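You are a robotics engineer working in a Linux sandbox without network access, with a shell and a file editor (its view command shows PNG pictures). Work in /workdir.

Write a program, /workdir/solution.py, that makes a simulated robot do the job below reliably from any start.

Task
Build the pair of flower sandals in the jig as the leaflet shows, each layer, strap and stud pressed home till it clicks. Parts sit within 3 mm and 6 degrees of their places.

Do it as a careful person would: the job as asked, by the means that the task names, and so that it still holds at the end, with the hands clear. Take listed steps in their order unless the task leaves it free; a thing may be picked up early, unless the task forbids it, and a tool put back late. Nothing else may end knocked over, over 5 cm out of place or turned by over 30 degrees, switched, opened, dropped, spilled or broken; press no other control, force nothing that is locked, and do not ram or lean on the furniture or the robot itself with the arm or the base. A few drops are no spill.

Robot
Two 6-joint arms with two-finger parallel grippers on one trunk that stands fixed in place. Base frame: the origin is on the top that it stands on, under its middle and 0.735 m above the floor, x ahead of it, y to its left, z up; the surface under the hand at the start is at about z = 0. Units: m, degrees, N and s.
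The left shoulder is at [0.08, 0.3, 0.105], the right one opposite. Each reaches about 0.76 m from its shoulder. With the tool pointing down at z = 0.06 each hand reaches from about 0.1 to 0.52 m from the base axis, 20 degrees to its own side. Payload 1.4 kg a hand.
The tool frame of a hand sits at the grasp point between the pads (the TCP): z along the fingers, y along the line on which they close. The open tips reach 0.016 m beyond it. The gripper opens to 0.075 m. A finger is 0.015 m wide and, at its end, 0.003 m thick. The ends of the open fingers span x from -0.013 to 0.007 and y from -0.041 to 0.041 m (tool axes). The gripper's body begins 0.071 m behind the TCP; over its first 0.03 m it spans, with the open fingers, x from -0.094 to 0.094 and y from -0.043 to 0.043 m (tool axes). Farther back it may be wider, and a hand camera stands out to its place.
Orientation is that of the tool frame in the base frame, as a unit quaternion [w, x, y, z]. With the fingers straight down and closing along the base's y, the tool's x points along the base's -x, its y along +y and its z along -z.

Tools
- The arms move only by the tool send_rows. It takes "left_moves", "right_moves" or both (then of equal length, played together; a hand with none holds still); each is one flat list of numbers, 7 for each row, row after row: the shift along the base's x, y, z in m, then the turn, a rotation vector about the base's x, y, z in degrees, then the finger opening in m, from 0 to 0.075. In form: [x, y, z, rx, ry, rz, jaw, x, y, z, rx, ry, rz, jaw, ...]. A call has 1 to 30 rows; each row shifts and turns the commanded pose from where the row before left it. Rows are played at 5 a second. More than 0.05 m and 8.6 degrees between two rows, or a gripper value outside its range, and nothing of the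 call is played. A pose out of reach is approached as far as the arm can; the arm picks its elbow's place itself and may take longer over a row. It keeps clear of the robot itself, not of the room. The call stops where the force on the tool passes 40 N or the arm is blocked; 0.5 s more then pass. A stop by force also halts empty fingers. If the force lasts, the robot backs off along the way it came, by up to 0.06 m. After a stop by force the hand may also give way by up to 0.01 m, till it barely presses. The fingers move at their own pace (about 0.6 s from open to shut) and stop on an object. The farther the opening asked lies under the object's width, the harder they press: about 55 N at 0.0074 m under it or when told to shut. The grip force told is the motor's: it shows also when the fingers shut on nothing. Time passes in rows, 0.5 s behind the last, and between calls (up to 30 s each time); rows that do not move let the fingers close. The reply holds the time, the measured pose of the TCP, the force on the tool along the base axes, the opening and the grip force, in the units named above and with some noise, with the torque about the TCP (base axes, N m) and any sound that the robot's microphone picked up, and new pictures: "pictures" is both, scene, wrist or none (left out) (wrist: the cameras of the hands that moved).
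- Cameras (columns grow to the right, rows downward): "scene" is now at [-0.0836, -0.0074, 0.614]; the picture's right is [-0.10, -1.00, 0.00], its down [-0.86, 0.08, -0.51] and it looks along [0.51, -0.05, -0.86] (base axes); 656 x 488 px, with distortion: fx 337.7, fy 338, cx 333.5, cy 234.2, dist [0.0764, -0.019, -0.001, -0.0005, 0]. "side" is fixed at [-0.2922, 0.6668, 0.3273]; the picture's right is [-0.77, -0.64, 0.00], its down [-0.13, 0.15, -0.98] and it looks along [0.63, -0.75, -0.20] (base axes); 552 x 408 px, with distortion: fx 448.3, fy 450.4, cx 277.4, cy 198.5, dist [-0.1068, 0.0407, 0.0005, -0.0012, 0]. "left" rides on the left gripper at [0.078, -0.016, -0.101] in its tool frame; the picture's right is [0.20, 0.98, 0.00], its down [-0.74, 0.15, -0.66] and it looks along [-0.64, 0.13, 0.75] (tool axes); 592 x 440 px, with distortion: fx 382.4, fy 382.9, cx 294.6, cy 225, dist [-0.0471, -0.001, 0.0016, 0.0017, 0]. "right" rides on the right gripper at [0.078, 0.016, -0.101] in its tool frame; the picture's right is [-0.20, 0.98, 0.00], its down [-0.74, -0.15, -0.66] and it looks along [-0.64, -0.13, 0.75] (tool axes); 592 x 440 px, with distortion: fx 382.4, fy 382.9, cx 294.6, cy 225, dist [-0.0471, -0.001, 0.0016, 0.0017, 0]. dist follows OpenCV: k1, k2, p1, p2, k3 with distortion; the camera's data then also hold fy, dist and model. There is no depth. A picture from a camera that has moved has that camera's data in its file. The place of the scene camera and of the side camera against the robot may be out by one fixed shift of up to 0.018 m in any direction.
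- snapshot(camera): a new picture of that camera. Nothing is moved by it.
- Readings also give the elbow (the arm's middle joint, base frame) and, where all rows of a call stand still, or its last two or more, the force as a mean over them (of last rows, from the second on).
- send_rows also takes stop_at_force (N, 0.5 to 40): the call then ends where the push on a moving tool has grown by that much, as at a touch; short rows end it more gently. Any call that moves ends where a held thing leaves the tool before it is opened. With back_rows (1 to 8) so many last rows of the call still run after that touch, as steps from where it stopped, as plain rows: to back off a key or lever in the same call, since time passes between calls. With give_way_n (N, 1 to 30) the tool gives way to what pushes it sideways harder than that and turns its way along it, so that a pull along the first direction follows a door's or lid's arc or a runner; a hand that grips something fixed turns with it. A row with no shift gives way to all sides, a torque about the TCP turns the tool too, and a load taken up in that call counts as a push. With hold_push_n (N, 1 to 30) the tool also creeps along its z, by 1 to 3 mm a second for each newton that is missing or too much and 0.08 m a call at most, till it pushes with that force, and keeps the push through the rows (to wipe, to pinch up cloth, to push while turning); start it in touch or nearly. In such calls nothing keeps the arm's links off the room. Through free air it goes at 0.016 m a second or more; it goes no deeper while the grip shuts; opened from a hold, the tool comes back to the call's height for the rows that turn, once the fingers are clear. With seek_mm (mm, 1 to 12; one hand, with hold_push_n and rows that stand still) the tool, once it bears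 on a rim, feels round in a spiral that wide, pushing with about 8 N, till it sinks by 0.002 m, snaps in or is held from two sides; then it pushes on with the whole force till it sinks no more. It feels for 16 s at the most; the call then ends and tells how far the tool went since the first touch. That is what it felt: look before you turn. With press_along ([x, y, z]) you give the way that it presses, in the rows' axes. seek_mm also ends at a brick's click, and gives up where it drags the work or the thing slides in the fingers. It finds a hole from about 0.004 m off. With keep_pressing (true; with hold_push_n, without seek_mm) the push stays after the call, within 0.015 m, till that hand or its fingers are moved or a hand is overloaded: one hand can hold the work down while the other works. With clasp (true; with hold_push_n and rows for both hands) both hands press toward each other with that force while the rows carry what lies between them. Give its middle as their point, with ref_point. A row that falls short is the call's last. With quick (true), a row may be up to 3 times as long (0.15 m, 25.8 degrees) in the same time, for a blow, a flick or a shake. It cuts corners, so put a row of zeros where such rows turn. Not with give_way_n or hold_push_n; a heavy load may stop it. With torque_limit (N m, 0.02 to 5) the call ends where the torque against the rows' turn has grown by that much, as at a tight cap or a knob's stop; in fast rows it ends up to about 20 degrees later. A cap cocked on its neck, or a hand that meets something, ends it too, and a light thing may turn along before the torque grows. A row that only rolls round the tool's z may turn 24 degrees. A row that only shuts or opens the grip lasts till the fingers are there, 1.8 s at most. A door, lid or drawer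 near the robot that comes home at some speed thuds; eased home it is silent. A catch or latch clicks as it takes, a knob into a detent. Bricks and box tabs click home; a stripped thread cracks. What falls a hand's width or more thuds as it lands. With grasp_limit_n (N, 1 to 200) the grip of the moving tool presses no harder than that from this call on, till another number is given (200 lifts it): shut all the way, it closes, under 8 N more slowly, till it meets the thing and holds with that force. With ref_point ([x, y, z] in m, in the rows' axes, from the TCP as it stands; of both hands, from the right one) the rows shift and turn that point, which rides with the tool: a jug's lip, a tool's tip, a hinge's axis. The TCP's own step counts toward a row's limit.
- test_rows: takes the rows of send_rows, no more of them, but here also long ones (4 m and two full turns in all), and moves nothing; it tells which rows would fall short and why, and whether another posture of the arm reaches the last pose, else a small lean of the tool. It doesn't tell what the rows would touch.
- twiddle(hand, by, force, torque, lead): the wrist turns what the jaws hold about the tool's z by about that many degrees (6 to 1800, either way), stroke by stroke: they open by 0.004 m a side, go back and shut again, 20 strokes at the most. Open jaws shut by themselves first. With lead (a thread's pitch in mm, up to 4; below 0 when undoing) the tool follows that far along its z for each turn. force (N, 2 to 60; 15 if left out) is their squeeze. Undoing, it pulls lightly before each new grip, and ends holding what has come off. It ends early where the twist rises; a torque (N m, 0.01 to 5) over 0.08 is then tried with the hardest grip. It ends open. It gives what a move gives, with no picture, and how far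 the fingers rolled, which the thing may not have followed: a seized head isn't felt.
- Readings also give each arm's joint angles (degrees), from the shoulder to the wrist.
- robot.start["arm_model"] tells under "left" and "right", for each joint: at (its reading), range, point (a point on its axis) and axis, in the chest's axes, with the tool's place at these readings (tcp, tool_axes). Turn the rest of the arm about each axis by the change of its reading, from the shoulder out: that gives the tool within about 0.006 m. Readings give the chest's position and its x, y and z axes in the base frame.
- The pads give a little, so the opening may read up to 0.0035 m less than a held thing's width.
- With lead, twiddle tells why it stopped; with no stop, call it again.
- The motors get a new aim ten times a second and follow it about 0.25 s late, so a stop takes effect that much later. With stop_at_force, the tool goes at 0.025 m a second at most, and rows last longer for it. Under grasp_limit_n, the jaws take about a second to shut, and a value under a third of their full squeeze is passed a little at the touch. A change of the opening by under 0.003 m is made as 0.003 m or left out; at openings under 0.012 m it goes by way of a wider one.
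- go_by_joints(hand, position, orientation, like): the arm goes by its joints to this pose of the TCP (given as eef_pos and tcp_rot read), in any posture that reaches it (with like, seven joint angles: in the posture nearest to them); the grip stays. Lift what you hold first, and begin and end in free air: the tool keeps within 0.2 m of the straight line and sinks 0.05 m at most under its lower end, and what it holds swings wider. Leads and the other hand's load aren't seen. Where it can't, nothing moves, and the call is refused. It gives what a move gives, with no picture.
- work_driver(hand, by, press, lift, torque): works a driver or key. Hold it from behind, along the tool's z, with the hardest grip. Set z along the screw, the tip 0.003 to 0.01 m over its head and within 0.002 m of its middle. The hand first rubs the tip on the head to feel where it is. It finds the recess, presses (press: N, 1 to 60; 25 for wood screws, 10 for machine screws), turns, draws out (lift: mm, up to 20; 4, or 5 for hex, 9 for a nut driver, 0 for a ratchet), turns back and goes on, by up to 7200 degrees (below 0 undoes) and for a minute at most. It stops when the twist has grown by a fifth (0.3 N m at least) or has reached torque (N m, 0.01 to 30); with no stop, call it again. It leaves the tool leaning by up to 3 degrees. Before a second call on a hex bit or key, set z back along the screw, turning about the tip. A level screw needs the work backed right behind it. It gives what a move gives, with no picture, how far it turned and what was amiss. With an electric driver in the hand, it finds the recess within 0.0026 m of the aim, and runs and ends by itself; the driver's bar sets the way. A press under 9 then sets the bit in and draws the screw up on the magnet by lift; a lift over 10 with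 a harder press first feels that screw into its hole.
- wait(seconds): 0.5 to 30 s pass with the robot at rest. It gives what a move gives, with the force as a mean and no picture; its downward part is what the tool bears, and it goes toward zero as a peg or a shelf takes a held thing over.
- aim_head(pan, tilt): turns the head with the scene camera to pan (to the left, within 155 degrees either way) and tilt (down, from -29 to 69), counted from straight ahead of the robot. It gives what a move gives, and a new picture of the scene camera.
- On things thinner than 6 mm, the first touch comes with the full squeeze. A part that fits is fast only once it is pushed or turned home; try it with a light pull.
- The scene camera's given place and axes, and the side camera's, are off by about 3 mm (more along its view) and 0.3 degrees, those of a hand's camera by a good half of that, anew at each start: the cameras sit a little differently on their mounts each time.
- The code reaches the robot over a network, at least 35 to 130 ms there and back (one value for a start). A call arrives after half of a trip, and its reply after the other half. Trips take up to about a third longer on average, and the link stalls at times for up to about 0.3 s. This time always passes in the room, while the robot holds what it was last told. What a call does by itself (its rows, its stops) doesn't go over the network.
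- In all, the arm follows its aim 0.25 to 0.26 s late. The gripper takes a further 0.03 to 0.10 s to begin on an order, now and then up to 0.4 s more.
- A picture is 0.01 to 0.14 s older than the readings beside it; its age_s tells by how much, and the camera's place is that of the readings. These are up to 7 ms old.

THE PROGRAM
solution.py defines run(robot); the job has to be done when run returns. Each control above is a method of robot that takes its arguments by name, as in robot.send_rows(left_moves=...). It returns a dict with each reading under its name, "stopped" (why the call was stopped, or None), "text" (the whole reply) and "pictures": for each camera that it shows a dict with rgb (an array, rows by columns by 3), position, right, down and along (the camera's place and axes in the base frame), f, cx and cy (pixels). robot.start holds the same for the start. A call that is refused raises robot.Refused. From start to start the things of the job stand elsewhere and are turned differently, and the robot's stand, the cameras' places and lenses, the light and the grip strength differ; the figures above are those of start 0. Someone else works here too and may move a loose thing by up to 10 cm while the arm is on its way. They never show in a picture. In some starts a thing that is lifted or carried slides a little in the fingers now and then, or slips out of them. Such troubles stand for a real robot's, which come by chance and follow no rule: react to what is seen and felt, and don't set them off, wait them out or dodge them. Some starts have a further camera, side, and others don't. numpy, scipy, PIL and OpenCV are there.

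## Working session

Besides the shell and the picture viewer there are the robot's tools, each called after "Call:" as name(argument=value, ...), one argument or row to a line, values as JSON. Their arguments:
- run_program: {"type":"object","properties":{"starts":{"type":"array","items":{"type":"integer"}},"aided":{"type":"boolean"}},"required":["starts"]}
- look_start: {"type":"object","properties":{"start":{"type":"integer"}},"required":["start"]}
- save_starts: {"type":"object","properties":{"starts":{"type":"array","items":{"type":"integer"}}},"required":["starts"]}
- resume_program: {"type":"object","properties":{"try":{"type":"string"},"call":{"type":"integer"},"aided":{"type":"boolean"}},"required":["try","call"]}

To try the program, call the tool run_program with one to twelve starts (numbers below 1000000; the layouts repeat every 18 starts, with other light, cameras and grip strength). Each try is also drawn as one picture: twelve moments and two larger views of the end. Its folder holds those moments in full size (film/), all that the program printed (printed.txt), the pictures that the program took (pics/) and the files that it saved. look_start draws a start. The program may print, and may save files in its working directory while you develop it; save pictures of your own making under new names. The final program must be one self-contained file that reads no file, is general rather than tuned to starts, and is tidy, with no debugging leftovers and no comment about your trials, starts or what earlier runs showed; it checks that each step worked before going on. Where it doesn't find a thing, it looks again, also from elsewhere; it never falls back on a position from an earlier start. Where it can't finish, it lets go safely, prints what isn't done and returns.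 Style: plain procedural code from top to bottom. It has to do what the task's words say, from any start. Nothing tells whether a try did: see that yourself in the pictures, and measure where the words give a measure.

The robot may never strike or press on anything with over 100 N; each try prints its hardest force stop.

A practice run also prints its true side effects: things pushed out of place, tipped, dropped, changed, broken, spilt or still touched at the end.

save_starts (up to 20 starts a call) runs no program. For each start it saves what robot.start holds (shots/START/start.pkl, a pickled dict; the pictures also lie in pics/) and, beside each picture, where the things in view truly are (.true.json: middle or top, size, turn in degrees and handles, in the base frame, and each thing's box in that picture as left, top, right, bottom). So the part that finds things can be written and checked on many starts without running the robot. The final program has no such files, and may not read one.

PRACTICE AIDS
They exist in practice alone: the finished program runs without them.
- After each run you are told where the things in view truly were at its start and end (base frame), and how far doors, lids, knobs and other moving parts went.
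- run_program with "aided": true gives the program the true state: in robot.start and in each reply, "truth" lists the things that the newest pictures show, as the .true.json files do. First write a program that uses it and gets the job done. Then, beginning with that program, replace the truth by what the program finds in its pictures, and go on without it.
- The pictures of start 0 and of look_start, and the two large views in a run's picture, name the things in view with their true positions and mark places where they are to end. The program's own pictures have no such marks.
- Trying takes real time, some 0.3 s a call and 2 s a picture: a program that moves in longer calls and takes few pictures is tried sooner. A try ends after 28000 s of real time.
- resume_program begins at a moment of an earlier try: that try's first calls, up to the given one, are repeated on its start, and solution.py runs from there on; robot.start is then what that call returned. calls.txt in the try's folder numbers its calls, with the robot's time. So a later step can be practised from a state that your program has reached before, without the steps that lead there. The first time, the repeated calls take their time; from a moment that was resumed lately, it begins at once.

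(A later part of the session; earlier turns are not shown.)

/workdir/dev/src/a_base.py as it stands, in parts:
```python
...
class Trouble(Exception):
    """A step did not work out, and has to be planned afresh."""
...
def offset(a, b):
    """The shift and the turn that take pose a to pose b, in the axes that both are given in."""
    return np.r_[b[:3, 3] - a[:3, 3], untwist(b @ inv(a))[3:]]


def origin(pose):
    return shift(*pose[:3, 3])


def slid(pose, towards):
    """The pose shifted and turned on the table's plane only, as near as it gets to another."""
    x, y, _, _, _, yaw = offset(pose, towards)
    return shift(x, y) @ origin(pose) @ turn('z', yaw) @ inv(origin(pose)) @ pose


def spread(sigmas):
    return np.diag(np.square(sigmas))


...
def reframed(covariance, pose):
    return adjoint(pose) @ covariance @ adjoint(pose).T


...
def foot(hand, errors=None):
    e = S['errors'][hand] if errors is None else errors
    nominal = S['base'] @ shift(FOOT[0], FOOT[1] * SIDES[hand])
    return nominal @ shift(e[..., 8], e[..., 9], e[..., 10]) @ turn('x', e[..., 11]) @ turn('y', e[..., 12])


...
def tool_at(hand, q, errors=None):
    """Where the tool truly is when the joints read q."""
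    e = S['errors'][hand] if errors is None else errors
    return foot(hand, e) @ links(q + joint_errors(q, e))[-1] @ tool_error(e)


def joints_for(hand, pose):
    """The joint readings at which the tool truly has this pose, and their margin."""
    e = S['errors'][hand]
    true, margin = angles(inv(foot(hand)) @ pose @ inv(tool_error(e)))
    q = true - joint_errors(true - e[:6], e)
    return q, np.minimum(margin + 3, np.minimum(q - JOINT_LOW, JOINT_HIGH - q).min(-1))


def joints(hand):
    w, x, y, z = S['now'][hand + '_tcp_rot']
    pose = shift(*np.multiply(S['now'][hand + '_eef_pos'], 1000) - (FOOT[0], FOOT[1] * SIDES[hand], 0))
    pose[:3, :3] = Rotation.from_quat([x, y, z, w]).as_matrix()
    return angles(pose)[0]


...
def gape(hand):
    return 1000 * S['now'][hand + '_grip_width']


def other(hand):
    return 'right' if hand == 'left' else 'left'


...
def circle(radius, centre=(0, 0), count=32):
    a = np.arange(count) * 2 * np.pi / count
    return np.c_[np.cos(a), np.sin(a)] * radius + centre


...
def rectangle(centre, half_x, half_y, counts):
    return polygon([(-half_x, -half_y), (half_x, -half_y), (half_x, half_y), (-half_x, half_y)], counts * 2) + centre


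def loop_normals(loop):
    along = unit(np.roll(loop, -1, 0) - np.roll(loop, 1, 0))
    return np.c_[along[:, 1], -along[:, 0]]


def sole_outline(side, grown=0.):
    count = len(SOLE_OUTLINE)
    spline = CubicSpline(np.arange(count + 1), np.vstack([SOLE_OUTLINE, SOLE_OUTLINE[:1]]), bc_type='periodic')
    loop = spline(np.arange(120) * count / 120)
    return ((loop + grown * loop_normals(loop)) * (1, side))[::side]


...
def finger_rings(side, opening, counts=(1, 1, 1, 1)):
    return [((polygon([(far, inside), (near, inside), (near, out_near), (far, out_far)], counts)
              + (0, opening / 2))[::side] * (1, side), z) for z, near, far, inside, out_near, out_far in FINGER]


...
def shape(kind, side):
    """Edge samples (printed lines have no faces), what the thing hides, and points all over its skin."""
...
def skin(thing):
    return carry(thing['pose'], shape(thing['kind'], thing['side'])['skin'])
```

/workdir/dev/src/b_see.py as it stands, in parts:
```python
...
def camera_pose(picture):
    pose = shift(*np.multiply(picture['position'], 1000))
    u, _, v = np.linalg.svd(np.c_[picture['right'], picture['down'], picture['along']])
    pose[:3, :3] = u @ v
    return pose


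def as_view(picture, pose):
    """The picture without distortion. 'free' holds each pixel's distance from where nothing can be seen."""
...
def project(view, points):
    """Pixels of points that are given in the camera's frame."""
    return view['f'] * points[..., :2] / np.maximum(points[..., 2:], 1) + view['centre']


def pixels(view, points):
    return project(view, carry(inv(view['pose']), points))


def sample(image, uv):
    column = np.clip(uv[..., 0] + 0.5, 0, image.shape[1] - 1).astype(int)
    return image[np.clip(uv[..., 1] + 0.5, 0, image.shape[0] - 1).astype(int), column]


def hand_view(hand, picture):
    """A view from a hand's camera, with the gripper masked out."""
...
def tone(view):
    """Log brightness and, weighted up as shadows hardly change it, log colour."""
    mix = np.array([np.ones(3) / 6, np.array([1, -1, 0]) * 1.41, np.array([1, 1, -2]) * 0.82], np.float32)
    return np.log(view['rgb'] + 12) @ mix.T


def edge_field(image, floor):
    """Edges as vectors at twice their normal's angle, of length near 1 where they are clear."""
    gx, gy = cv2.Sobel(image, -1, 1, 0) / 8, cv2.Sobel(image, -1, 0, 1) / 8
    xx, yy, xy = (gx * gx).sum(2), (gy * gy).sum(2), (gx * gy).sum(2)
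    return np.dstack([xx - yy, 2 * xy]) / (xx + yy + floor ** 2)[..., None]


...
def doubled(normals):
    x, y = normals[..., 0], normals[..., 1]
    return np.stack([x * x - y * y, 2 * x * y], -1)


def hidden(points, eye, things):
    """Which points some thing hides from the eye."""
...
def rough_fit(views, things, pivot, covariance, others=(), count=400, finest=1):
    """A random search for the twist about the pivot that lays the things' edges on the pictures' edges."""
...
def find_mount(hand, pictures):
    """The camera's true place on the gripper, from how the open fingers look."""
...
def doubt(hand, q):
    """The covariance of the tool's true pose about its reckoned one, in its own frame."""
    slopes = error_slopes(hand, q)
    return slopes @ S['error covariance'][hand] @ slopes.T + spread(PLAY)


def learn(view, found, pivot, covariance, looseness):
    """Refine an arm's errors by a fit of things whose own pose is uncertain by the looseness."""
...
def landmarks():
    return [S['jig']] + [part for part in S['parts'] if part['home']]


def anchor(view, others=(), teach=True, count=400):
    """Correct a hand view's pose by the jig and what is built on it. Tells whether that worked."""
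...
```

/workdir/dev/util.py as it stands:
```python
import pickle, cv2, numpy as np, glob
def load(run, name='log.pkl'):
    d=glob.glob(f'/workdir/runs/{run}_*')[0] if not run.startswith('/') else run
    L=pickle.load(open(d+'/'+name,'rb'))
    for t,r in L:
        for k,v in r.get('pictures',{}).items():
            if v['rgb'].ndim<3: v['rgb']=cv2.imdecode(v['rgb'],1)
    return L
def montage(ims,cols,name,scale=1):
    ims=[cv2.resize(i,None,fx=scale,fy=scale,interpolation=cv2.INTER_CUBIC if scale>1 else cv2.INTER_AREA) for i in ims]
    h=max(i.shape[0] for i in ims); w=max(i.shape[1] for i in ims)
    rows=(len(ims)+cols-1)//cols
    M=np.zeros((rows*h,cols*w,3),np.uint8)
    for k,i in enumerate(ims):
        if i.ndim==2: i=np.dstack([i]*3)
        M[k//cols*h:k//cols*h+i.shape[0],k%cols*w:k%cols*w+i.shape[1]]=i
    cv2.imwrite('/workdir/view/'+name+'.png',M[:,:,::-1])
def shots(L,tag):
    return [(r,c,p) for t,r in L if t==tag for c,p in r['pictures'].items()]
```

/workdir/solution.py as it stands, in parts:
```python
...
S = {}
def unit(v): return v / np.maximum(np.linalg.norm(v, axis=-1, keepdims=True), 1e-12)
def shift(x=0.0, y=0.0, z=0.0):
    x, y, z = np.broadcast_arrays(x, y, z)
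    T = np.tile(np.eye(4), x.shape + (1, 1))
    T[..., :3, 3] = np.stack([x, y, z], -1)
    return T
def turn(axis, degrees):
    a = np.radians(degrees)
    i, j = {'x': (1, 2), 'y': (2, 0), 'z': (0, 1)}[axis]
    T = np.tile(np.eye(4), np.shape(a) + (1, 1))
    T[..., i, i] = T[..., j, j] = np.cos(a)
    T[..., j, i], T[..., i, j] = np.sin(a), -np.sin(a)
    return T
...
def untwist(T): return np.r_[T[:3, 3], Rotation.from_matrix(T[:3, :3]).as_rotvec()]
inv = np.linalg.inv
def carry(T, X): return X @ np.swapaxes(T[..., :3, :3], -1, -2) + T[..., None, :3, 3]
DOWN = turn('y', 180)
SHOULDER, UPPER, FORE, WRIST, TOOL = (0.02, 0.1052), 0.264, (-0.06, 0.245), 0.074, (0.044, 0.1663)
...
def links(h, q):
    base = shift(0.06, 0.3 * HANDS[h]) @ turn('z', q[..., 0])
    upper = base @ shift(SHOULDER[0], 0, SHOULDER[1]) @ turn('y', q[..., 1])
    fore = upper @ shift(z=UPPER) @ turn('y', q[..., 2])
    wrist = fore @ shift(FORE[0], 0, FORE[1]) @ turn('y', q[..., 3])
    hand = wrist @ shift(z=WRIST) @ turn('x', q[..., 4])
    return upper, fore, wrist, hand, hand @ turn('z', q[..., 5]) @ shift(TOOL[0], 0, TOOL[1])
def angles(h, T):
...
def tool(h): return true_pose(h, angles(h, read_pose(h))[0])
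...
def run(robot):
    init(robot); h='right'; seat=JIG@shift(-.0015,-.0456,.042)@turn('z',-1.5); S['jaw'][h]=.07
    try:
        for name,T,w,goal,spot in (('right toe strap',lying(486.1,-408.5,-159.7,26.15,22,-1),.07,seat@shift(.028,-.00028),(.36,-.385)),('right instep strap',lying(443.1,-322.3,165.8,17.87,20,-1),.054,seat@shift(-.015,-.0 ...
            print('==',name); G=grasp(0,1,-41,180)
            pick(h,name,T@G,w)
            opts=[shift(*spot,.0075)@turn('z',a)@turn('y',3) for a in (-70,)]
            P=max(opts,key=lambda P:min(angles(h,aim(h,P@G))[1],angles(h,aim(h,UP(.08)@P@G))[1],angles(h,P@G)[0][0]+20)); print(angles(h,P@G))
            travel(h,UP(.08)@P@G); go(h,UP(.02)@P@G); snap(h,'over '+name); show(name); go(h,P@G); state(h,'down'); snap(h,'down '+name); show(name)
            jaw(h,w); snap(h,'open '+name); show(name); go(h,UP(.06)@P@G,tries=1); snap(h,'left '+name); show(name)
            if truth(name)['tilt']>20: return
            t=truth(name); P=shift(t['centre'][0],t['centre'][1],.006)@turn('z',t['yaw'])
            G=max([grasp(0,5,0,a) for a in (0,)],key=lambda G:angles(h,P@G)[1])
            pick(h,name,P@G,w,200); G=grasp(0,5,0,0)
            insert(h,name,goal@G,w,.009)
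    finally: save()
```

```bash
cd /workdir/dev/src; cat > c_move.py <<'E'
# ---------------------------------------------------------------- keeping clear

CHART_CORNER, CHART_CELL, CHART_SHAPE = np.array([-450, -600]), 2.5, (560, 440)


def bench_heights():
    """The heights of everything that stays where it is."""
    y, x = np.indices(CHART_SHAPE) * CHART_CELL + CHART_CORNER[::-1, None, None]
    heights = np.zeros(CHART_SHAPE, np.float32)

    def lift(where, height):
        heights[:] = np.maximum(heights, where * height)

    for x0, x1, y0, y1, height in FURNITURE:
        lift((x > x0) & (x < x1) & (y > y0) & (y < y1), height)
    for x0, y0, y1 in LEAFLETS:
        lift((x > x0) & (y > y0) & (y < y1), np.minimum(2 * (x - x0) + 10, 290))
    x, y = x - S['base'][0, 3], y - S['base'][1, 3]
    lift(np.hypot(x, y) < 58, 30)
    lift((x < 30) & (np.abs(y) < 30), 900)
    lift((x < 105) & (np.abs(np.abs(y) - FOOT[1]) < 105), 6)
    lift(np.hypot(x - FOOT[0], np.abs(y) - FOOT[1]) < 55, 140)
    return heights


def chart(without=None):
    """Heights grown sideways by what fingertips, the gripper and the arm have to keep clear."""
    heights = S['bench'].copy() if S['surveyed'] else np.maximum(S['bench'], 45)
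    clouds = [skin(thing) for thing in known() if thing is not without] + S['stands']
    for points in clouds:
        column, row = ((points[:, :2] - CHART_CORNER) / CHART_CELL + 0.5).astype(int).T
        np.maximum.at(heights, (row.clip(0, CHART_SHAPE[0] - 1), column.clip(0, CHART_SHAPE[1] - 1)), points[:, 2])
    return dict(tips=cv2.dilate(heights, np.ones((3, 3))), arm=cv2.dilate(heights, np.ones((41, 41))),
                gripper=cv2.dilate(heights, cv2.getStructuringElement(cv2.MORPH_ELLIPSE, (11, 11))))


def known():
    return [S['jig']] + [part for part in S['parts'] if not part['lost']]


def height_at(heights, points):
    return sample(heights, (points[..., :2] - CHART_CORNER) / CHART_CELL)


def above(heights, points):
    return (points[..., 2] - height_at(heights, points)).min(-1)


@lru_cache(None)
def gripper_points(hand, opening):
    """Points on the fingertips, and on the rest of the gripper with its camera."""
    rings = np.array([np.c_[loop, np.full(6, z)] for side in SIDES.values()
                      for loop, z in finger_rings(side, opening, (2, 1, 2, 1))]).reshape(2, -1, 6, 3)
    tips = np.concatenate([rings[:, 3:], (rings[:, 2:3] + rings[:, 3:4]) / 2], 1).reshape(-1, 3)
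    body = [(x, y * reach, z) for y in (-1, 0, 1) for xs, reach, z in
            (((12, -25, -65, -105), opening / 2 + 28, -66), ((10, -45, -98), 45, -95)) for x in xs]
    camera = (80, -16 * SIDES[hand], -104) + 20 * unit(np.array(
        [(0, 0, 1), (1, 0, 1), (1, 0, 0), (0, 1, 0), (0, -1, 0), (1, 1, 1), (1, -1, 1), (1, 0, -1)]))
    return tips, np.vstack([body, camera, rings[:, 1:3].reshape(-1, 3)[::2]])


def arm_points(hand, q):
    """Points along the column and the upper arm, and along the forearm and the wrist."""
    shoulder, elbow, wrist, palm, _ = (foot(hand) @ link for link in links(q))
    upper = carry(shoulder, np.array([(0, 0, z) for z in (0, 60, 130, 200, UPPER)]))
    column = shoulder[..., None, :3, 3] - (0, 0, 55)
    fore = carry(elbow, np.array([(0, 0, 0), (-60, 0, 50), (-60, 0, 115), (-60, 0, 180), (-60, 0, 245)]))
    return np.concatenate([column, upper], -2), np.concatenate([fore, carry(palm, np.array([(0, 0, 0), (0, 0, 45)]))], -2)


def apart(points, others):
    squares = (points ** 2).sum(-1)[..., None] + (others ** 2).sum(-1)[..., None, :]
    return np.sqrt(np.maximum(squares - 2 * points @ np.swapaxes(others, -1, -2), 0).min((-1, -2)))


def room(hand, q, opening, maps, load=None, margin='gripper'):
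    """The least clearance of the arm, its gripper and what that carries, for joint angles q."""
    pose = tool_at(hand, q)
    tips, body = gripper_points(hand, opening)
    tips, body = carry(pose, tips if load is None else np.vstack([tips, load])), carry(pose, body)
    upper, fore = arm_points(hand, q)
    idle = np.vstack([*arm_points(other(hand), joints(other(hand))),
                      carry(tool(other(hand)), np.array([(-44, 0, -90), (60, 0, -100), (-10, 0, -15)]))])
    return np.min([above(maps[margin], tips), above(maps['gripper'], body) - 2, above(maps['arm'], fore) - 45,
                   apart(body, upper) - 65, apart(body, idle) - 85, apart(fore, idle) - 120], 0)


# ---------------------------------------------------------------- moving

STILL = np.zeros((1, 6))


def command(hand, rows, strict=True, **options):
    """Play rows of shifts and turns. Notes clicks, and raises Trouble at a drop or an unwanted stop."""
    rows = np.c_[rows[:, :3] / 1000, rows[:, 3:], np.full(len(rows), S['opening'][hand] / 1000)]
    for first in range(0, len(rows), 30):
        reply = S['robot'].send_rows(**{hand + '_moves': rows[first:first + 30].ravel().tolist()}, **options)
        S['now'].update(reply)
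        S['clicked'] |= any(sound in str(reply.get('heard')) for sound in ('snap', 'click'))
        if S['held'] and gape(S['held']['hand']) < 0.45 * S['held']['width']:
            part = S['held']['part']
            part.update(lost=True, pose=tool(S['held']['hand']) @ S['held']['pose'])
            S['held'] = None
            raise Trouble(f"the {part['name']} slipped out of the fingers")
        if strict and (reply['stopped'] or 'out of reach' in reply['text']):
            raise Trouble(f"the {hand} arm did not get there: {reply['stopped'] or 'out of reach'}")
    return reply


def set_fingers(hand, opening, **options):
    if opening != S['opening'][hand]:
        S['opening'][hand] = opening
        command(hand, STILL.repeat(3, 0), strict=False, **options)


def look(hand):
    return hand_view(hand, command(hand, STILL, strict=False, pictures='wrist')['pictures'][hand])


def go(hand, pose, tolerance=2., tries=3, strict=True):
    """Go straight to a pose. The soft joints fall short, so what is missing is sent again."""
    for _ in range(tries):
        way = offset(links(joints(hand))[-1], links(joints_for(hand, pose)[0])[-1])
        count = int(max(norm(way[:3]) / 14, norm(way[3:]) / 5)) + 1
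        command(hand, np.vstack([np.tile(way / count, (count, 1)), STILL]), strict)
        if norm(offset(tool(hand), pose) * (1, 1, 1, 0.8, 0.8, 0.8)) < tolerance:
            break


def resample(corners, count):
    """Joint angles evenly along paths that are given by their corners."""
    lengths = np.r_[0, np.cumsum(np.abs(np.diff(corners, axis=0) * (2, 2, 1.5, 1, 1, 0.7)).max(1) + 1e-6)]
    return np.stack([np.interp(np.linspace(0, lengths[-1], count), lengths, c) for c in corners.T], 1), lengths[-1]


def route(hand, goal):
    """A way in joint space with room to spare: raised at the shoulder, and round about if need be."""
    start, held = joints(hand), S['held']
    load = None if not held else carry(held['pose'], shape(held['part']['kind'], held['part']['side'])['skin'][::23])
    opening, maps = round(gape(hand)), chart(held and held['part'])
    raise_by = np.eye(6)[1] * -np.array([0, 5, 10, 17, 26])[:, None]
    ways = [[start, start + a, goal + b, goal] for a in raise_by for b in raise_by]
    for _ in range(4):
        paths, lengths = zip(*(resample(np.array(way), 70) for way in ways))
        gaps = room(hand, np.array(paths), opening, maps, load)
        from_end = np.array(lengths)[:, None] * np.minimum(np.linspace(0, 1, 70), np.linspace(1, 0, 70))
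        wanted = np.minimum(22, np.where(np.arange(70) < 35, gaps[0, 0], gaps[0, -1]) - 3 + 0.8 * from_end)
        short = np.maximum(wanted - gaps, 0).max(1)
        best = np.argmin(short + 0.01 * np.array(lengths))
        if short[best] < 6:
            return np.array(ways[best])
        vias = S['rng'].uniform((-25, -35, 50, 0, -50, -60), (25, 20, 130, 80, 50, 60), (60, 6))
        vias[:, 0] += S['rng'].uniform(*sorted((start[0], goal[0])), 60)
        ways = [[start, start + a, via, goal + b, goal] for via in vias for a, b in [S['rng'].choice(raise_by[1:], 2)]]
    raise Trouble(f'the {hand} arm has no free way')


def travel(hand, goal):
    """Take an arm to joint angles, after parking the other one."""
    if S['working'] == other(hand):
        travel(other(hand), PARKED)
    S['working'] = hand
    poses = links(resample(route(hand, goal), 300)[0])[-1]
    moves = np.maximum(norm(np.diff(poses[:, :3, 3], axis=0), axis=1) / 36,
                       norm(untwist(poses[1:] @ inv(poses[:-1]))[:, 3:], axis=1) / 6.5)
    done = np.r_[0, np.cumsum(moves)]
    stops = poses[np.searchsorted(done, np.linspace(0, done[-1], int(done[-1]) + 2)).clip(0, 299)]
    command(hand, np.vstack([offset(a, b) for a, b in zip(stops, stops[1:])] + [STILL]))


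def backed(pose, gap):
    """Tool poses drawn back by the gap, halfway between straight up and along the fingers."""
    away = gap * unit((0, 0, 1) - pose[..., :3, 2])
    return shift(away[..., 0], away[..., 1], away[..., 2]) @ pose


E
cat > d_find.py <<'E'
# ---------------------------------------------------------------- finding things

# Tests on log(red / green) and log(blue / green), both counted from the table's.
COLOURS = {
    'tread': lambda r, b: (r > 0.1) & (r < 0.5) & (b < 0.17),
    'midsole': lambda r, b: (r > -0.05) & (r < 0.5) & (b > 0.12),
    'footbed': lambda r, b: (np.abs(r) < 0.1) & (np.abs(b) < 0.25),
    'cushion': lambda r, b: (r < -0.3) & (b > 0.3),
    'toe strap': lambda r, b: r > 0.5,
    'instep strap': lambda r, b: r > 0.5,
    'flower': lambda r, b: (r < -0.04) & (r > -0.3) & (b > 0.12),
    'stud': lambda r, b: (b < -0.33) & (r < 0.45),
}
BLOB_AREAS = {'cushion': (250, 900), 'toe strap': (350, 2600), 'instep strap': (350, 2600),
              'flower': (200, 1100), 'stud': (40, 330)}
GROUND_STEP = 2.5


def ground_grid(step, z=0.):
    x, y = np.meshgrid(np.arange(TABLE[0], TABLE[1], step), np.arange(TABLE[2], TABLE[3], step))
    return np.dstack([x, y, np.full(x.shape, z)])


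def tint(view):
    """The picture's colours as differences from the table's."""
    if 'tint' not in view:
        logs = np.log(view['rgb'] + 10)
        colours = logs[..., ::2] - logs[..., 1:2]
        table = ground_grid(10).reshape(-1, 3)
        uv = pixels(view, table[height_at(S['bench'], table) == 0])
        uv = uv[sample(view['free'], uv) > 2]
        view['tint'] = colours - np.median(sample(colours, uv) if len(uv) > 50 else colours.reshape(-1, 2), 0)
    return view['tint']


def colour_share(views, thing, others=()):
    """How much of the thing, as far as it is in sight, has the colour of its kind."""
    points, votes = skin(thing)[::3], []
    for view in views:
        uv = pixels(view, points)
        seen = (sample(view['free'], uv) > 2) & ~hidden(points, view['pose'][:3, 3], others)
        votes.append(COLOURS[thing['kind']](*sample(tint(view), uv[seen]).T))
    votes = np.concatenate(votes)
    return votes.mean() if len(votes) else 0


def ground_edges(views, z, farthest):
    """The views' edges, laid on the level plane at height z and averaged."""
    grid = ground_grid(GROUND_STEP, z)
    total, weights = np.zeros(grid.shape[:2] + (2,), np.float32), np.full(grid.shape[:2], 1e-3, np.float32)
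    for view in views:
        uv, distance = pixels(view, grid).astype(np.float32), norm(grid - view['pose'][:3, 3], axis=2)
        smooth = cv2.GaussianBlur(tone(view), (0, 0), 0.35 * GROUND_STEP * view['f'] / view['pose'][2, 3])
        weight = (sample(view['free'], uv) > 7) * (distance < farthest) * (view['pose'][2, 3] / distance) ** 3
        total += edge_field(cv2.remap(smooth, uv, None, cv2.INTER_LINEAR), 0.02) * weight[..., None]
        weights += weight
    return cv2.GaussianBlur(total / weights[..., None], (0, 0), 0.8)


def match_outline(edges, loop, yaws, count):
    """The best places of an outline among the edges on a plane, as (score, pose)."""
    half = int(norm(loop, axis=1).max() / GROUND_STEP) + 2
    best, best_yaw = np.zeros(edges.shape[:2], np.float32), np.zeros(edges.shape[:2])
    for yaw in yaws:
        turned = loop @ turn('z', yaw)[:2, :2].T
        kernel = np.zeros((2 * half + 1, 2 * half + 1, 2), np.float32)
        column, row = np.round(turned / GROUND_STEP + half).astype(int).T
        np.add.at(kernel, (row, column), doubled(loop_normals(turned)) / len(loop))
        score = sum(cv2.filter2D(edges[..., i], -1, kernel[..., i], borderType=cv2.BORDER_CONSTANT) for i in (0, 1))
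        best_yaw[score > best] = yaw
        best = np.maximum(best, score)
    found = []
    for _ in range(count):
        row, column = np.unravel_index(best.argmax(), best.shape)
        place = shift(TABLE[0] + GROUND_STEP * column, TABLE[2] + GROUND_STEP * row)
        found.append((best[row, column], place @ turn('z', best_yaw[row, column])))
        cv2.circle(best, (int(column), int(row)), 12, 0, -1)
    return found


def find_jig():
    """Find the jig with the head camera, and set the robot's base in the jig's frame."""
    picture, (pan, tilt) = S['robot'].snapshot(camera='scene')['pictures']['scene'], S['now']['head pan, tilt']
    plate = rectangle((0, 0), *JIG_SIZE[:2], [70, 70])
    for other_pan, other_tilt in ((pan + 20, tilt), (pan - 20, tilt), (0, 45), (-40, 50), (30, 50), (pan, tilt)):
        view = as_view(picture, S['base'] @ camera_pose(picture))
        score, pose = match_outline(ground_edges([view], JIG_SIZE[2], 1200), plate, (0, -2, 2), 1)[0]
        if score > 0.33:
            S['base'] = inv(origin(pose)) @ S['base']
            return
        picture = S['robot'].aim_head(pan=other_pan, tilt=other_tilt)['pictures']['scene']
    raise Trouble('the jig is not in sight')


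def viewpoints(hand, targets, count, nearest, farthest):
    """Joint angles, drawn at random, from which the hand's camera looks down on one of the targets."""
    rng, mount = S['rng'], S['mount'][hand]
    target = targets[rng.integers(len(targets), size=count)]
    x, y, _ = (target - foot(hand)[:3, 3]).T
    pose = (turn('z', np.degrees(np.arctan2(y, x))) @ turn('y', rng.uniform(-50, 15, count))
            @ turn('x', rng.uniform(-40, 40, count)) @ turn('z', rng.uniform(-115, 115, count)) @ DOWN)
    ray = pose[:, :3, :3] @ mount[:3, :3] @ unit(np.array([0, -0.22, 1]))
    pose[:, :3, 3] = target - ray * rng.uniform(nearest, farthest, (count, 1)) - pose[:, :3, :3] @ mount[:3, 3]
    q, margin = joints_for(hand, pose)
    q = q[(margin > 8) & (ray[:, 2] < -0.6)]
    return q[room(hand, q, 75, chart()) > 30] if len(q) else q


def in_sight(hand, q, points, border):
    """Which points the hand's camera would see well from each of the joint angles."""
    cameras, blank = tool_at(hand, q) @ S['mount'][hand], S['blank'][hand]
    rays = points - cameras[:, None, :3, 3]
    distance = norm(rays, axis=2)
    free = sample(blank['free'], project(blank, carry(inv(cameras), points))) > border
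    return free & (distance < 400) & (rays[..., 2] < -0.6 * distance)


def calibrate(hand):
    """Look at the jig in the postures that the arm's errors leave most in doubt. Gives the views."""
    marks, views = shape('jig', 1)['edges'][::9, 0], []
    for _ in range(12):
        q = viewpoints(hand, marks * (0.3, 0.3, 1), 1500, 190, 330)
        if not len(q):
            break
        share = in_sight(hand, q, marks, 10).mean(1)
        q = q[np.argsort(-share)[:max(3, (share > 0.62).sum()) if views else 3][:60]]
        travel(hand, max(q, key=lambda one: np.linalg.slogdet(doubt(hand, one))[1]))
        view = look(hand)
        if anchor(view, count=800 if views else 4000):
            views.append(view)
        if len(views) == 6:
            break
    return views


def survey(targets):
    """Views from the hands that between them cover the target points."""
    q = {hand: viewpoints(hand, targets, 2500, 210, 330) for hand in SIDES}
    sight = {hand: in_sight(hand, q[hand], targets, 28) for hand in SIDES if len(q[hand])}
    unseen, chosen, views = np.ones(len(targets), bool), {hand: [] for hand in SIDES}, []
    while sight:
        gain, hand, i = max(((s @ (1 * unseen)).max(), hand, (s @ (1 * unseen)).argmax()) for hand, s in sight.items())
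        if gain < 3:
            break
        unseen &= ~sight[hand][i]
        chosen[hand].append(q[hand][i])
    for hand in sorted(SIDES, key=lambda one: one != S['working']):
        while chosen[hand]:
            nearest = np.argmin([np.abs(one - joints(hand)).max() for one in chosen[hand]])
            travel(hand, chosen[hand].pop(nearest))
            set_fingers(hand, 75)
            views.append(look(hand))
    return views


def resting(kind, side):
    """The ways in which a part rests on a level top. A strap is taken to lie with its toe edge up."""
    if kind not in STRAPS:
        return [np.eye(4)]
    _, _, width, half = STRAPS[kind]
    skew = np.arctan(STAGGER / half * side)
    return [shift(z=width / 2 * np.cos(skew)) @ turn('y', -90) @ turn('z', -np.degrees(skew)), shift(z=TAB)]


def best_views(views, thing, count):
    """The views that show most of a thing, and largest."""
    points = skin(thing)[::9]
    worth = [(sample(view['free'], pixels(view, points)) > 6).mean() ** 2
             * view['pose'][2, 3] / norm(view['pose'][:3, 3] - thing['pose'][:3, 3]) ** 2 for view in views]
    return [views[i] for i in np.argsort(worth)[::-1][:count]]


def rated(views, thing, sway, yaw):
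    """A guess fitted to the views, with a rating of how well edges and colour bear it out."""
    others, pivot = known(), origin(thing['pose'])
    found = fit(views, [thing], pivot, spread((sway, sway, 1.5, 0.4, 0.4, yaw)), others)
    seeming = dict(thing, pose=found['motion'] @ thing['pose'])
    rating = found['quality'] * min(1, found['seen'] / 30) * min(1, colour_share(views, seeming, others) / 0.5)
    return dict(thing, pose=slid(thing['pose'], seeming['pose']), rating=rating, rise=found['twist'][2])


def sole_guesses(views, kind, side):
    guesses = []
    for z in (STAND, 0) if kind == 'footbed' else (0,):
        edges = ground_edges(views, z + KINDS[kind]['top'], 480)
        for _, pose in match_outline(edges, sole_outline(side), range(0, 360, 5), 7):
            thing = dict(kind=kind, side=side, pose=shift(z=z) @ pose)
            near = best_views(views, thing, 2)
            if colour_share(near, thing, known()) > 0.3:
                guesses.append(rated(near, thing, 2.5, 3))
    return guesses


def blobs(views, kind):
    """Patches of a kind's colour that no known thing accounts for, as (view, a point under the patch)."""
    found, heights = [], chart()['tips']
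    for view in views:
        mask = (COLOURS[kind](*np.moveaxis(tint(view), 2, 0)) & (view['free'] > 2)).astype(np.uint8)
        for thing in known():
            if thing['kind'] == kind or (thing['kind'] in STRAPS and kind in STRAPS):
                cv2.fillConvexPoly(mask, cv2.convexHull(pixels(view, skin(thing)).clip(-999, 999).astype(np.int32)), 0)
        mask = cv2.morphologyEx(cv2.morphologyEx(mask, cv2.MORPH_OPEN, np.ones((3, 3))), cv2.MORPH_CLOSE, np.ones((5, 5)))
        _, labels, stats, centres = cv2.connectedComponentsWithStats(mask)
        for label in np.flatnonzero(stats[:, 4] > 40)[1:]:
            ray = view['pose'][:3, :3] @ unit(np.r_[(centres[label] - view['centre']) / view['f'], 1])
            way = view['pose'][:3, 3] + ray * np.arange(60., 480)[:, None]
            middle = 11 if kind in STRAPS else 0.55 * KINDS[kind]['top']
            hits = np.flatnonzero(way[:, 2] < height_at(heights, way) + middle)
            if len(hits) and height_at(S['bench'], way[hits[0]]) < 10:
                distance, low, high = 60 + hits[0], *BLOB_AREAS[kind]
                cut = view['free'][labels == label].min() < 4
                if low < stats[label, 4] * (distance / view['f']) ** 2 < high:
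                    found.append((distance / -ray[2] + 500 * cut, view, way[hits[0]], height_at(heights, way[hits[0]])))
    kept = []
    for _, view, point, ground in sorted(found, key=lambda one: one[0]):
        if sum(norm(point - before) < 18 for _, before, _ in kept) < 2:
            kept.append((view, point, ground))
    return kept


def small_guesses(views, kind, side):
    guesses = []
    for view, point, ground in blobs(views, kind):
        eye, things = view['pose'][:3, 3], []
        for rest in resting(kind, side):
            for yaw in range(0, 360 // KINDS[kind]['turns'], 15):
                thing = dict(kind=kind, side=side, pose=turn('z', yaw) @ rest)
                middle = skin(thing).mean(0)
                x, y, _ = eye + (point - eye) * (ground + middle[2] - eye[2]) / (point[2] - eye[2]) - middle
                things.append(dict(thing, pose=shift(x, y, ground) @ thing['pose']))
        if len(things) > 3:
            sway = spread((3, 3, 0.1, 0.1, 0.1, 5))
            things.sort(key=lambda one: -rough_fit([view], [one], origin(one['pose']), sway, count=100, finest=2)[1])
        guesses += [rated([view], thing, 3, 7) for thing in things[:3]]
    return guesses


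def identify(views):
    """Find the parts that are lost in the views."""
    for kind in KINDS:
        missing = [part for part in S['parts'] if part['kind'] == kind and part['lost']]
        handed = kind in SOLES or kind in STRAPS
        sides = {part['side'] for part in missing} if handed else {1} if missing else ()
        guesses = [guess for side in sides for guess in (sole_guesses if kind in SOLES else small_guesses)(views, kind, side)]
        taken = []
        for guess in sorted(guesses, key=lambda one: -one['rating']):
            middle = skin(guess).mean(0)
            free = all(norm(middle - skin(thing).mean(0)) > (45 if kind in SOLES else 13)
                       for thing in known()[1:] + taken if (thing['kind'] in SOLES) == (kind in SOLES))
            wanting = [side for side in sides if side == guess['side']]
            places = len([part for part in missing if part['side'] in wanting or not handed])
            if guess['rating'] > 0.45 and free and sum(one['side'] == guess['side'] for one in taken) < places:
                taken.append(guess)
        for guess in sorted(taken, key=lambda one: -one['pose'][1, 3]):
            part = next(part for part in missing if part['lost'] and (part['side'] == guess['side'] or not handed))
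            part.update(pose=guess['pose'], lost=False, level=True)
            if kind == 'footbed' and abs(guess['pose'][2, 3] - STAND) < 1:
                S['stands'].append(carry(guess['pose'], np.mgrid[-54:55:3, -21:22:3, 0:1].reshape(3, -1).T))


def learn_from_soles(views):
    """Soles that lie level tell a camera's height and lean, which calibrates the arms far from the jig."""
    for view in views:
        for part in S['parts']:
            if part['kind'] in SOLES and not part['lost']:
                refresh(view)
                sighting(view, part, 3, teach=True)
    for view in views:
        refresh(view)


def refresh(view):
    view['pose'] = tool_at(view['hand'], view['q']) @ S['mount'][view['hand']]


def sighting(view, part, sway, teach=False):
    """Fit a loose part to a hand's view; its place is in doubt by the sway."""
    pivot, lean = origin(part['pose']), 0.2 if part['level'] else 3
    looseness = spread((sway, sway, lean, lean, lean, 1.2 * sway))
    reckoned = view['pose'] @ inv(S['mount'][view['hand']])
    covariance = looseness + reframed(doubt(view['hand'], view['q']), inv(pivot) @ reckoned)
    found = fit([view], [part], pivot, covariance, [thing for thing in known() if thing is not part])
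    if teach and found['quality'] > 0.6 and found['seen'] > 110:
        learn(view, found, pivot, covariance, looseness)
    return found


def table_points(centre=None, radius=0):
    points = ground_grid(22).reshape(-1, 3)
    keep = (height_at(S['bench'], points) < 10) & (points[:, 0] > S['base'][0, 3] + 20)
    return points[keep if centre is None else keep & (norm(points[:, :2] - centre[:2], axis=1) < radius)]


def search(part):
    """Look for a lost part round where it last was, and then all over the table."""
    for radius in (70, 170, None, None):
        if part['lost'] and (radius is None or part['pose'] is not None):
            points = table_points(part['pose'][:3, 3] if radius else None, radius)
            views = survey(points) if len(points) else []
            if views:
                identify(views)
    if part['lost']:
        raise Trouble(f"the {part['name']} is nowhere to be seen")


E
cat > e_plan.py <<'E'
# ---------------------------------------------------------------- planning grasps and regrasps

def grip_pose(point, yaw=0., tilt=0., deeper=0.):
    """The tool with its tips at a point of a part. A tilt below 0 lowers the camera."""
    return shift(*point) @ turn('z', yaw) @ turn('y', tilt) @ DOWN @ shift(*-TIP) @ shift(z=deeper)


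def grasps(part):
    """Tool poses in the part's frame, a price for each, and whether the part can be seated with it."""
    kind, found = part['kind'], []
    if kind in SOLES:
        for tilt in (0, -15, -30, 14):
            z = (3 if kind == 'midsole' else 1.5) + 5.4 * abs(np.sin(np.radians(tilt)))
            found += [(grip_pose((-15, 3 * part['side'], z), yaw, tilt), abs(tilt) / 25, True) for yaw in (0, 180)]
    elif kind in STRAPS:
        for tilt, z, deeper, price in ((0, 2.5, 0, 0), (-12, 3, 0, 1), (12, 3, 0, 1), (41, 1, 0, 0), (45, 1, 0, 0.3),
                                       (-53, 1, 0, 0.3), (90, 2, 1, 0), (-90, 2, 1, 0), (68, 1.5, 0, 0.2),
                                       (-68, 1.5, 0, 0.2), (112, 2, 0, 0.4), (-112, 2, 0, 0.4)):
            found += [(grip_pose((0, 0, z), yaw, tilt, deeper), price, abs(tilt) < 20) for yaw in (0, 180)]
    else:
        z, yaws = {'cushion': (7.3, range(0, 360, 30)), 'flower': (1.2, range(0, 360, 36)),
                   'stud': (2, range(0, 360, 30))}[kind]
        for tilt in (0, -15, -30):
            lifted = z + (5.4 * abs(np.sin(np.radians(tilt))) if kind != 'cushion' else 0)
            found += [(grip_pose((0, 0, lifted), yaw, tilt), abs(tilt) / 12, True) for yaw in yaws]
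    return tuple(map(np.array, zip(*found)))


def opening_for(part):
    return int(KINDS[part['kind']]['width'] + (19 if part['kind'] in SOLES else 14))


def parent(part):
    carrier = KINDS[part['kind']]['on']
    return next(thing for thing in [S['jig']] + S['parts']
                if thing['kind'] == carrier and (carrier == 'jig' or thing['side'] == part['side']))


def seat_pose(part):
    x, y, z = KINDS[part['kind']]['seat']
    return parent(part)['pose'] @ shift(x, y * part['side'], z)


def effort(hand, poses, opening, maps, slack=0.):
    """A price for having the tool at each of the poses and 35 mm back from it; infinite where it can't be."""
    flat = poses.reshape(-1, 4, 4)
    (q, margin), (q_back, margin_back) = joints_for(hand, flat), joints_for(hand, backed(flat, 35))
    margin = np.minimum(margin, margin_back + 2)
    price = np.full(len(flat), np.inf)
    ok = np.flatnonzero(margin > 5 - 2 * slack)
    for angles_, least in ((q, 0.5 - slack), (q_back, 8 - slack)):
        if len(ok):
            ok = ok[room(hand, angles_[ok], opening, maps, margin='tips') > least]
    if len(ok):
        crowded = above(maps['gripper'], carry(flat[ok], gripper_points(hand, opening)[0])) < -1
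        price[ok] = np.maximum(22 - margin[ok], 0) / 14 + 0.4 * crowded
    return price.reshape(poses.shape[:-2])


def free_spots(part, maps, count):
    """Random places on the table for the part: the poses to let go of it in, and those it comes to rest in."""
    rng, rests = S['rng'], resting(part['kind'], part['side'])
    place = shift(rng.uniform(S['base'][0, 3] + 150, TABLE[1] - 60, count), rng.uniform(-390, 360, count))
    place = place @ turn('z', rng.uniform(0, 360, count))
    which = rng.integers(len(rests), size=count)
    rest = np.array(rests)[which]
    standing = (which == 1) & (part['kind'] in STRAPS)
    release = place @ shift(z=0.8 + 0.8 * standing) @ rest @ turn('y', standing * rng.choice((-4, 4), count))
    points = carry(release, shape(part['kind'], part['side'])['skin'][::17])
    points += 8 * unit(points - points.mean(1, keepdims=True))
    clear = height_at(maps['gripper'], points).max(1) == 0
    return release[clear], (place @ rest)[clear]


def plan(part):
    """Price all the ways from where the part is to its seat, by way of regrasps on the table."""
    maps, (grips, prices, seating), turns = chart(part), grasps(part), KINDS[part['kind']]['turns']
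    seats = seat_pose(part) @ turn('z', np.arange(turns) * 360 / turns)
    release, rest = free_spots(part, maps, 1800 if part['kind'] in STRAPS else 900)
    release, rest = np.concatenate([seats, release]), np.concatenate([seats, rest])

    def efforts(poses):
        return np.hstack([effort(hand, poses[:, None] @ grips, opening_for(part), maps) + prices / 2 for hand in SIDES])

    put, take = efforts(release), efforts(np.concatenate([part['pose'][None], rest[turns:]]))
    put[:turns, ~np.tile(seating, 2)] = np.inf
    to_go = np.r_[np.zeros(turns), np.full(len(release) - turns, np.inf)]
    for _ in range(5):
        onward = (put + to_go[:, None]).min(0)
        to_go[turns:] = 3 + (take[1:] + onward).min(1)
    best = np.argmin(take[0] + onward)
    if not np.isfinite(take[0, best] + onward[best]):
        raise Trouble(f"no grasp of the {part['name']} leads to its seat")
    return dict(hand=list(SIDES)[best // len(grips)], grip=grips[best % len(grips)], seating=seating[best % len(grips)],
                release=release, rest=rest, to_go=to_go, part=part)


E
cat > f_do.py <<'E'
# ---------------------------------------------------------------- handling parts

def locate(hand, part, sway):
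    """Where a loose part seems to be to this hand. Raises Trouble if it is no longer there."""
    view = look(hand)
    found = sighting(view, part, sway)
    seeming = found['motion'] @ part['pose']
    if found['quality'] < 0.45 or colour_share([view], dict(part, pose=seeming)) < 0.25:
        part['lost'] = True
        raise Trouble(f"the {part['name']} is not where it was")
    part['pose'] = slid(part['pose'], seeming) if part['level'] else seeming
    return seeming


def held_thing(view, pose):
    """The held part at a pose in the tool's frame, as a view's gripper has it. Foam is squeezed narrower."""
    held = S['held']
    squeeze = min(1, gape(held['hand']) / KINDS['midsole']['width']) if held['part']['kind'] == 'midsole' else 1
    return dict(held['part'], pose=view['pose'] @ inv(S['mount'][held['hand']]) @ np.diag([1, squeeze, 1, 1]) @ pose)


def sense_grip(view):
    """Measure how the part sits between the fingers, looking farther if it has slid."""
    held = S['held']
    gripper = view['pose'] @ inv(S['mount'][held['hand']])
    thing, pivot = held_thing(view, held['expected']), gripper @ shift(*TIP)
    sigmas = np.array([1.5, 0.6, 1, 1.2, 2.5, 2])
    found = fit([view], [thing], pivot, spread(sigmas))
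    if found['quality'] < 0.75 or norm(found['twist'] / sigmas) > 3.5:
        wide = fit([view], [thing], pivot, spread((5, 1, 4, 3, 9, 4)), count=2500)
        if wide['quality'] > found['quality'] + 0.05:
            held['expected'] = inv(gripper) @ wide['motion'] @ gripper @ held['expected']
            found = dict(wide, motion=np.eye(4))
    held['pose'] = inv(gripper) @ found['motion'] @ gripper @ held['expected']
    return found['quality']


def pick(way):
    part, hand, grip = way['part'], way['hand'], way['grip']
    seeming = part['pose']
    travel(hand, joints_for(hand, backed(seeming @ grip, 38))[0])
    set_fingers(hand, opening_for(part))
    for gap, sway in ((38, 5), (14, 2)):
        go(hand, backed(seeming @ grip, gap), 4)
        seeming = locate(hand, part, sway)
        if not np.isfinite(effort(hand, part['pose'] @ grip, opening_for(part), chart(part), 1)):
            raise Trouble(f"the {part['name']} needs another grasp")
    go(hand, backed(seeming @ grip, 3), 1.5, 2)
    go(hand, seeming @ grip, 0.8)
    set_fingers(hand, 0, grasp_limit_n=40)
    width, wanted = gape(hand), KINDS[part['kind']]['width']
    if not (0.5 * wanted if part['kind'] == 'midsole' else wanted - 4) < width < wanted + 4:
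        raise Trouble(f"the fingers missed the {part['name']}")
    S['held'] = dict(way, width=width, pose=inv(grip), expected=inv(grip))
    go(hand, shift(z=32) @ seeming @ grip, tries=1)
    sense_grip(look(hand))


def let_go(hand):
    part, S['held'] = S['held']['part'], None
    set_fingers(hand, opening_for(part))
    go(hand, backed(tool(hand), 35), 6, 2)


def put_down(release, rest):
    held = S['held']
    hand = held['hand']
    travel(hand, joints_for(hand, shift(z=30) @ release @ inv(held['pose']))[0])
    go(hand, shift(z=8) @ release @ inv(held['pose']), 3)
    sense_grip(look(hand))
    go(hand, release @ inv(held['pose']), 1, 2)
    held['part'].update(pose=rest, level=True)
    let_go(hand)


def sandal(side):
    return [part for part in S['parts'] if part['home'] and part['side'] == side]


def follow_sandal(view, side, others):
    """A sandal has some play between the jig's pins: keep track of it."""
    parts = sandal(side)
    if parts:
        found = fit([view], parts, origin(parts[0]['pose']), spread((0.5, 0.5, 0.2, 0.1, 0.1, 0.4)), [S['jig'], *others])
        if found['quality'] > 0.55 and found['seen'] > 40:
            motion = slid(parts[0]['pose'], found['motion'] @ parts[0]['pose']) @ inv(parts[0]['pose'])
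            for part in parts:
                part['pose'] = motion @ part['pose']


def aim_at_seat(way_round):
    """Look at the held part and its seat. Gives the tool's pose, as the arm reckons it, that seats the part."""
    held = S['held']
    hand, part = held['hand'], held['part']
    view = look(hand)
    if sense_grip(view) < 0.35:
        raise Trouble(f"the {part['name']} sits askew in the fingers")
    load = [held_thing(view, held['pose'])]
    if not anchor(view, load):
        raise Trouble('the jig cannot be made out')
    follow_sandal(view, part['side'], load)
    drift = tool(hand) @ S['mount'][hand] @ inv(view['pose'])
    return drift @ seat_pose(part) @ way_round @ inv(held['pose'])


def push(hand, force, **options):
    command(hand, STILL.repeat(6, 0), strict=False, hold_push_n=force, press_along=[0, 0, -1], **options)


def insert(way_round):
    """Line the held part up over its seat and lower it in. Gives the tool's pose when it is seated."""
    hand, entry = S['held']['hand'], KINDS[S['held']['part']['kind']]['entry']
    goal = seat_pose(S['held']['part']) @ way_round @ inv(S['held']['pose'])
    travel(hand, joints_for(hand, shift(z=entry + 24) @ goal)[0])
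    go(hand, shift(z=entry + 14) @ goal, 3)
    for attempt in range(5):
        for _ in range(4):
            goal = aim_at_seat(way_round)
            if norm(offset(tool(hand), shift(z=entry + 3) @ goal) * (1, 1, 0.3, 0.3, 0.3, 0.5)) < 1:
                break
            go(hand, shift(z=entry + 3) @ goal, 0.7)
        for gap in entry + np.array([1.5, 0.3, -1, -2.5]):
            go(hand, shift(z=gap) @ goal, tries=1)
        push(hand, 5)
        if tool(hand)[2, 3] - goal[2, 3] > 0.45 * entry and attempt:
            push(hand, 8, seek_mm=2.5)
        if S['clicked'] or tool(hand)[2, 3] - goal[2, 3] < 0.45 * entry:
            return goal
        go(hand, shift(z=entry + 4) @ goal, 1.5)
    go(hand, shift(z=entry + 25) @ goal)
    S['held']['seating'] = False
    raise Trouble(f"the {S['held']['part']['name']} does not go in")


def press_with_fingertips(hand, part):
    """Press on the top of a part that has not clicked in the grip."""
    touch = part['pose'] @ shift(z=KINDS[part['kind']]['top'])
    pose = tool(hand)
    pose[:3, 3] = touch[:3, 3] - pose[:3, :3] @ TIP
    go(hand, shift(z=12) @ pose)
    set_fingers(hand, 0)
    view = look(hand)
    if anchor(view, [part]):
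        pose = tool(hand) @ S['mount'][hand] @ inv(view['pose']) @ pose
    go(hand, shift(z=2) @ pose, 0.8)
    for force in (5, 12, 18, 24, 29):
        if not S['clicked']:
            push(hand, force)
    go(hand, shift(z=15) @ pose, 3)
    set_fingers(hand, opening_for(part))


def inspect(hand, part):
    """Measure a part that has been let go on its seat. Tells whether it sits there."""
    view = look(hand)
    anchor(view, [part])
    follow_sandal(view, part['side'], [part])
    found = fit([view], [part], origin(part['pose']), spread((1.5, 1.5, 1.5, 1.5, 1.5, 3)), landmarks())
    seeming = found['motion'] @ part['pose']
    x, y, z, roll, pitch, yaw = offset(part['pose'], seeming)
    lean = 1.8 if part['kind'] in SOLES else 5
    sits = found['quality'] > 0.45 and np.hypot(x, y) < 2.7 and z < 2 and np.hypot(roll, pitch) < lean and abs(yaw) < 4.5
    part.update(pose=slid(part['pose'], seeming) if sits else part['pose'] if S['clicked'] else seeming,
                level=sits, lost=found['quality'] <= 0.45 and not S['clicked'])
    return sits


def seat(way_round):
    hand, part = S['held']['hand'], S['held']['part']
    kind = KINDS[part['kind']]
    S['clicked'] = False
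    insert(way_round)
    for force in (10, 16, 22) if kind['click'] else () if part['kind'] == 'flower' else (12,):
        if not S['clicked']:
            push(hand, force)
    part['pose'] = seat_pose(part) @ way_round
    let_go(hand)
    sits = inspect(hand, part)
    if sits and kind['click'] and not S['clicked']:
        press_with_fingertips(hand, part)
    part['home'] = S['clicked'] if kind['click'] else sits
    if not part['home']:
        if sits and part['kind'] in STRAPS:
            # A strap looks the same from both ends, but clicks only one way round.
            part['pose'] = part['pose'] @ turn('z', 180)
        raise Trouble(f"the {part['name']} " + ('does not click' if sits else 'does not sit right'))


def deliver():
    """Take the held part to its seat or, if this grip won't do for that, to the best spot for a regrasp."""
    held = S['held']
    part, turns = held['part'], KINDS[held['part']['kind']]['turns']
    poses = held['release'] @ inv(held['pose'])
    price = effort(held['hand'], poses, opening_for(part), chart(part), 1.5) + np.minimum(held['to_go'], 50)
    price += 0.001 * norm(poses[:, :3, 3] - tool(held['hand'])[:3, 3], axis=1)
    if not held['seating']:
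        price[:turns] = np.inf
    best = np.argmin(price)
    if not np.isfinite(price[best]):
        put_down(shift(z=1) @ part['pose'], part['pose'])
    elif best < turns:
        seat(turn('z', best * 360 / turns))
    else:
        put_down(held['release'][best], held['rest'][best])


def back_off():
    """After trouble: open an empty hand, and lift it clear."""
    hand = S['working']
    try:
        if not S['held']:
            set_fingers(hand, max(S['opening'][hand], min(75, round(gape(hand)) + 14)))
        if room(hand, joints(hand), round(gape(hand)), chart()) < 25:
            go(hand, backed(tool(hand), 25), 6, 2, strict=False)
    except Trouble as trouble:
        print(trouble)


def persist(step, *arguments):
    """Take a step, and after trouble take it again."""
    for _ in range(8):
        try:
            return step(*arguments)
        except Trouble as trouble:
            print(trouble)
            back_off()
            if S['held']:
                S['held']['troubles'] = S['held'].get('troubles', 0) + 1
                S['held']['seating'] &= S['held']['troubles'] < 2
    raise Trouble('giving up')


def fit_part(part):
    for _ in range(7):
        if not S['held']:
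            if part['lost']:
                search(part)
            pick(plan(part))
        deliver()
        if part['home']:
            return
    raise Trouble(f"the {part['name']} gets no nearer to its seat")


# ---------------------------------------------------------------- the job

def set_up(robot):
    S.update(robot=robot, now=dict(robot.start), rng=np.random.default_rng(0), base=shift(-300, 160),
             errors={hand: ERROR_MEAN.copy() for hand in SIDES}, lessons={hand: [] for hand in SIDES},
             opening={hand: 75 for hand in SIDES}, jig=dict(kind='jig', side=1, pose=np.eye(4)), stands=[],
             held=None, clicked=False, working='right', surveyed=False)
    S['error covariance'] = {hand: spread(ERROR_SPREAD) for hand in SIDES}
    S['parts'] = [dict(kind=kind, side=side, name=f'{name} {kind}', pose=None, lost=True, home=False, level=True)
                  for kind in KINDS for name, side in SIDES.items()]
    S['mount'] = {hand: find_mount(hand, [robot.start['pictures'][hand]]) for hand in SIDES}
    S['blank'] = {hand: hand_view(hand, robot.start['pictures'][hand]) for hand in SIDES}


def raise_arms():
    for hand in SIDES:
        poses = links(np.linspace(joints(hand), PARKED, 16))[-1]
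        command(hand, np.vstack([offset(a, b) for a, b in zip(poses, poses[1:])] + [STILL]))


def take_stock():
    """Calibrate both arms at the jig and find the parts."""
    views = [view for hand in ('right', 'left') for view in calibrate(hand)] + survey(table_points())
    for view in views:
        refresh(view)
    identify(views)
    learn_from_soles(views)
    S['surveyed'] = True


def stand_down():
    """Put down what is still held, and take the hands away."""
    if S['held']:
        S['held']['seating'] = False
        deliver()
    travel(S['working'], PARKED)


def run(robot):
    set_up(robot)
    try:
        raise_arms()
        find_jig()
        S['bench'] = bench_heights()
        persist(take_stock)
        for part in S['parts']:
            persist(fit_part, part)
    except Trouble as trouble:
        print(trouble)
    try:
        if 'bench' in S:
            persist(stand_down)
    except Trouble as trouble:
        print(trouble)
    undone = [part['name'] for part in S['parts'] if not part['home']]
    print('Not done: ' + ', '.join(undone) if undone else 'Both sandals are built.')
E
cd ..; cat > build.sh <<'E'
#!/bin/bash
cd /workdir/dev; cat src/[a-f]_*.py > sol.py
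if [ "$1" = final ]; then cp sol.py ../solution.py; else cat sol.py tail.py > ../solution.py; fi
E
chmod +x build.sh; touch tail.py; ./build.sh; python3 -c "
import sol,pickle
st=pickle.load(open('../shots/0/start.pkl','rb')); print(st.keys()); print(st['pictures']['left'].keys())
from util import *
L=load('013'); print([r.get('heard') for t,r in L if r.get('heard')][:2]); print(L[3][1].keys())"; cat ../runs/013_start0/pics/152_right.json | head -c 600
```

```text
dict_keys(['stopped', 'text', 'clock', 'left_eef_pos', 'left_tcp_rot', 'left_ft_force', 'left_moment', 'left_grip_width', 'left_finger_force', 'left_joint angles', 'left_elbow', 'right_eef_pos', 'right_tcp_rot', 'right_ft_force', 'right_moment', 'right_grip_width', 'right_finger_force', 'right_joint angles', 'right_elbow', 'chest position', 'chest axes', 'head pan, tilt', 'pictures', 'arm_model'])
dict_keys(['position', 'right', 'down', 'along', 'f', 'cx', 'cy', 'fy', 'dist', 'model', 'age_s', 'rgb'])
['snap', 'snap']
dict_keys(['stopped', 'text', 'clock', 'left_eef_pos', 'left_tcp_rot', 'left_ft_force', 'left_moment', 'left_grip_width', 'left_finger_force', 'left_joint angles', 'left_elbow', 'right_eef_pos', 'right_tcp_rot', 'right_ft_force', 'right_moment', 'right_grip_width', 'right_finger_force', 'right_joint angles', 'right_elbow', 'chest position', 'chest axes', 'head pan, tilt', 'taken', 'truth', 'pictures', 'arm_model', 'left_mean force', 'right_mean force', "right joints allow a turn about the tool's z of"])
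{"position": [0.2334, -0.0626, 0.2027], "right": [0.2545, 0.9669, 0.0164], "down": [0.8486, -0.2314, 0.4757], "along": [0.4638, -0.1072, -0.8794], "f": 382.4, "cx": 294.6, "cy": 225.0, "fy": 382.9, "dist": [-0.0471, -0.001, 0.0016, 0.0017, 0], "model": "radial", "age_s": 0.038}
```

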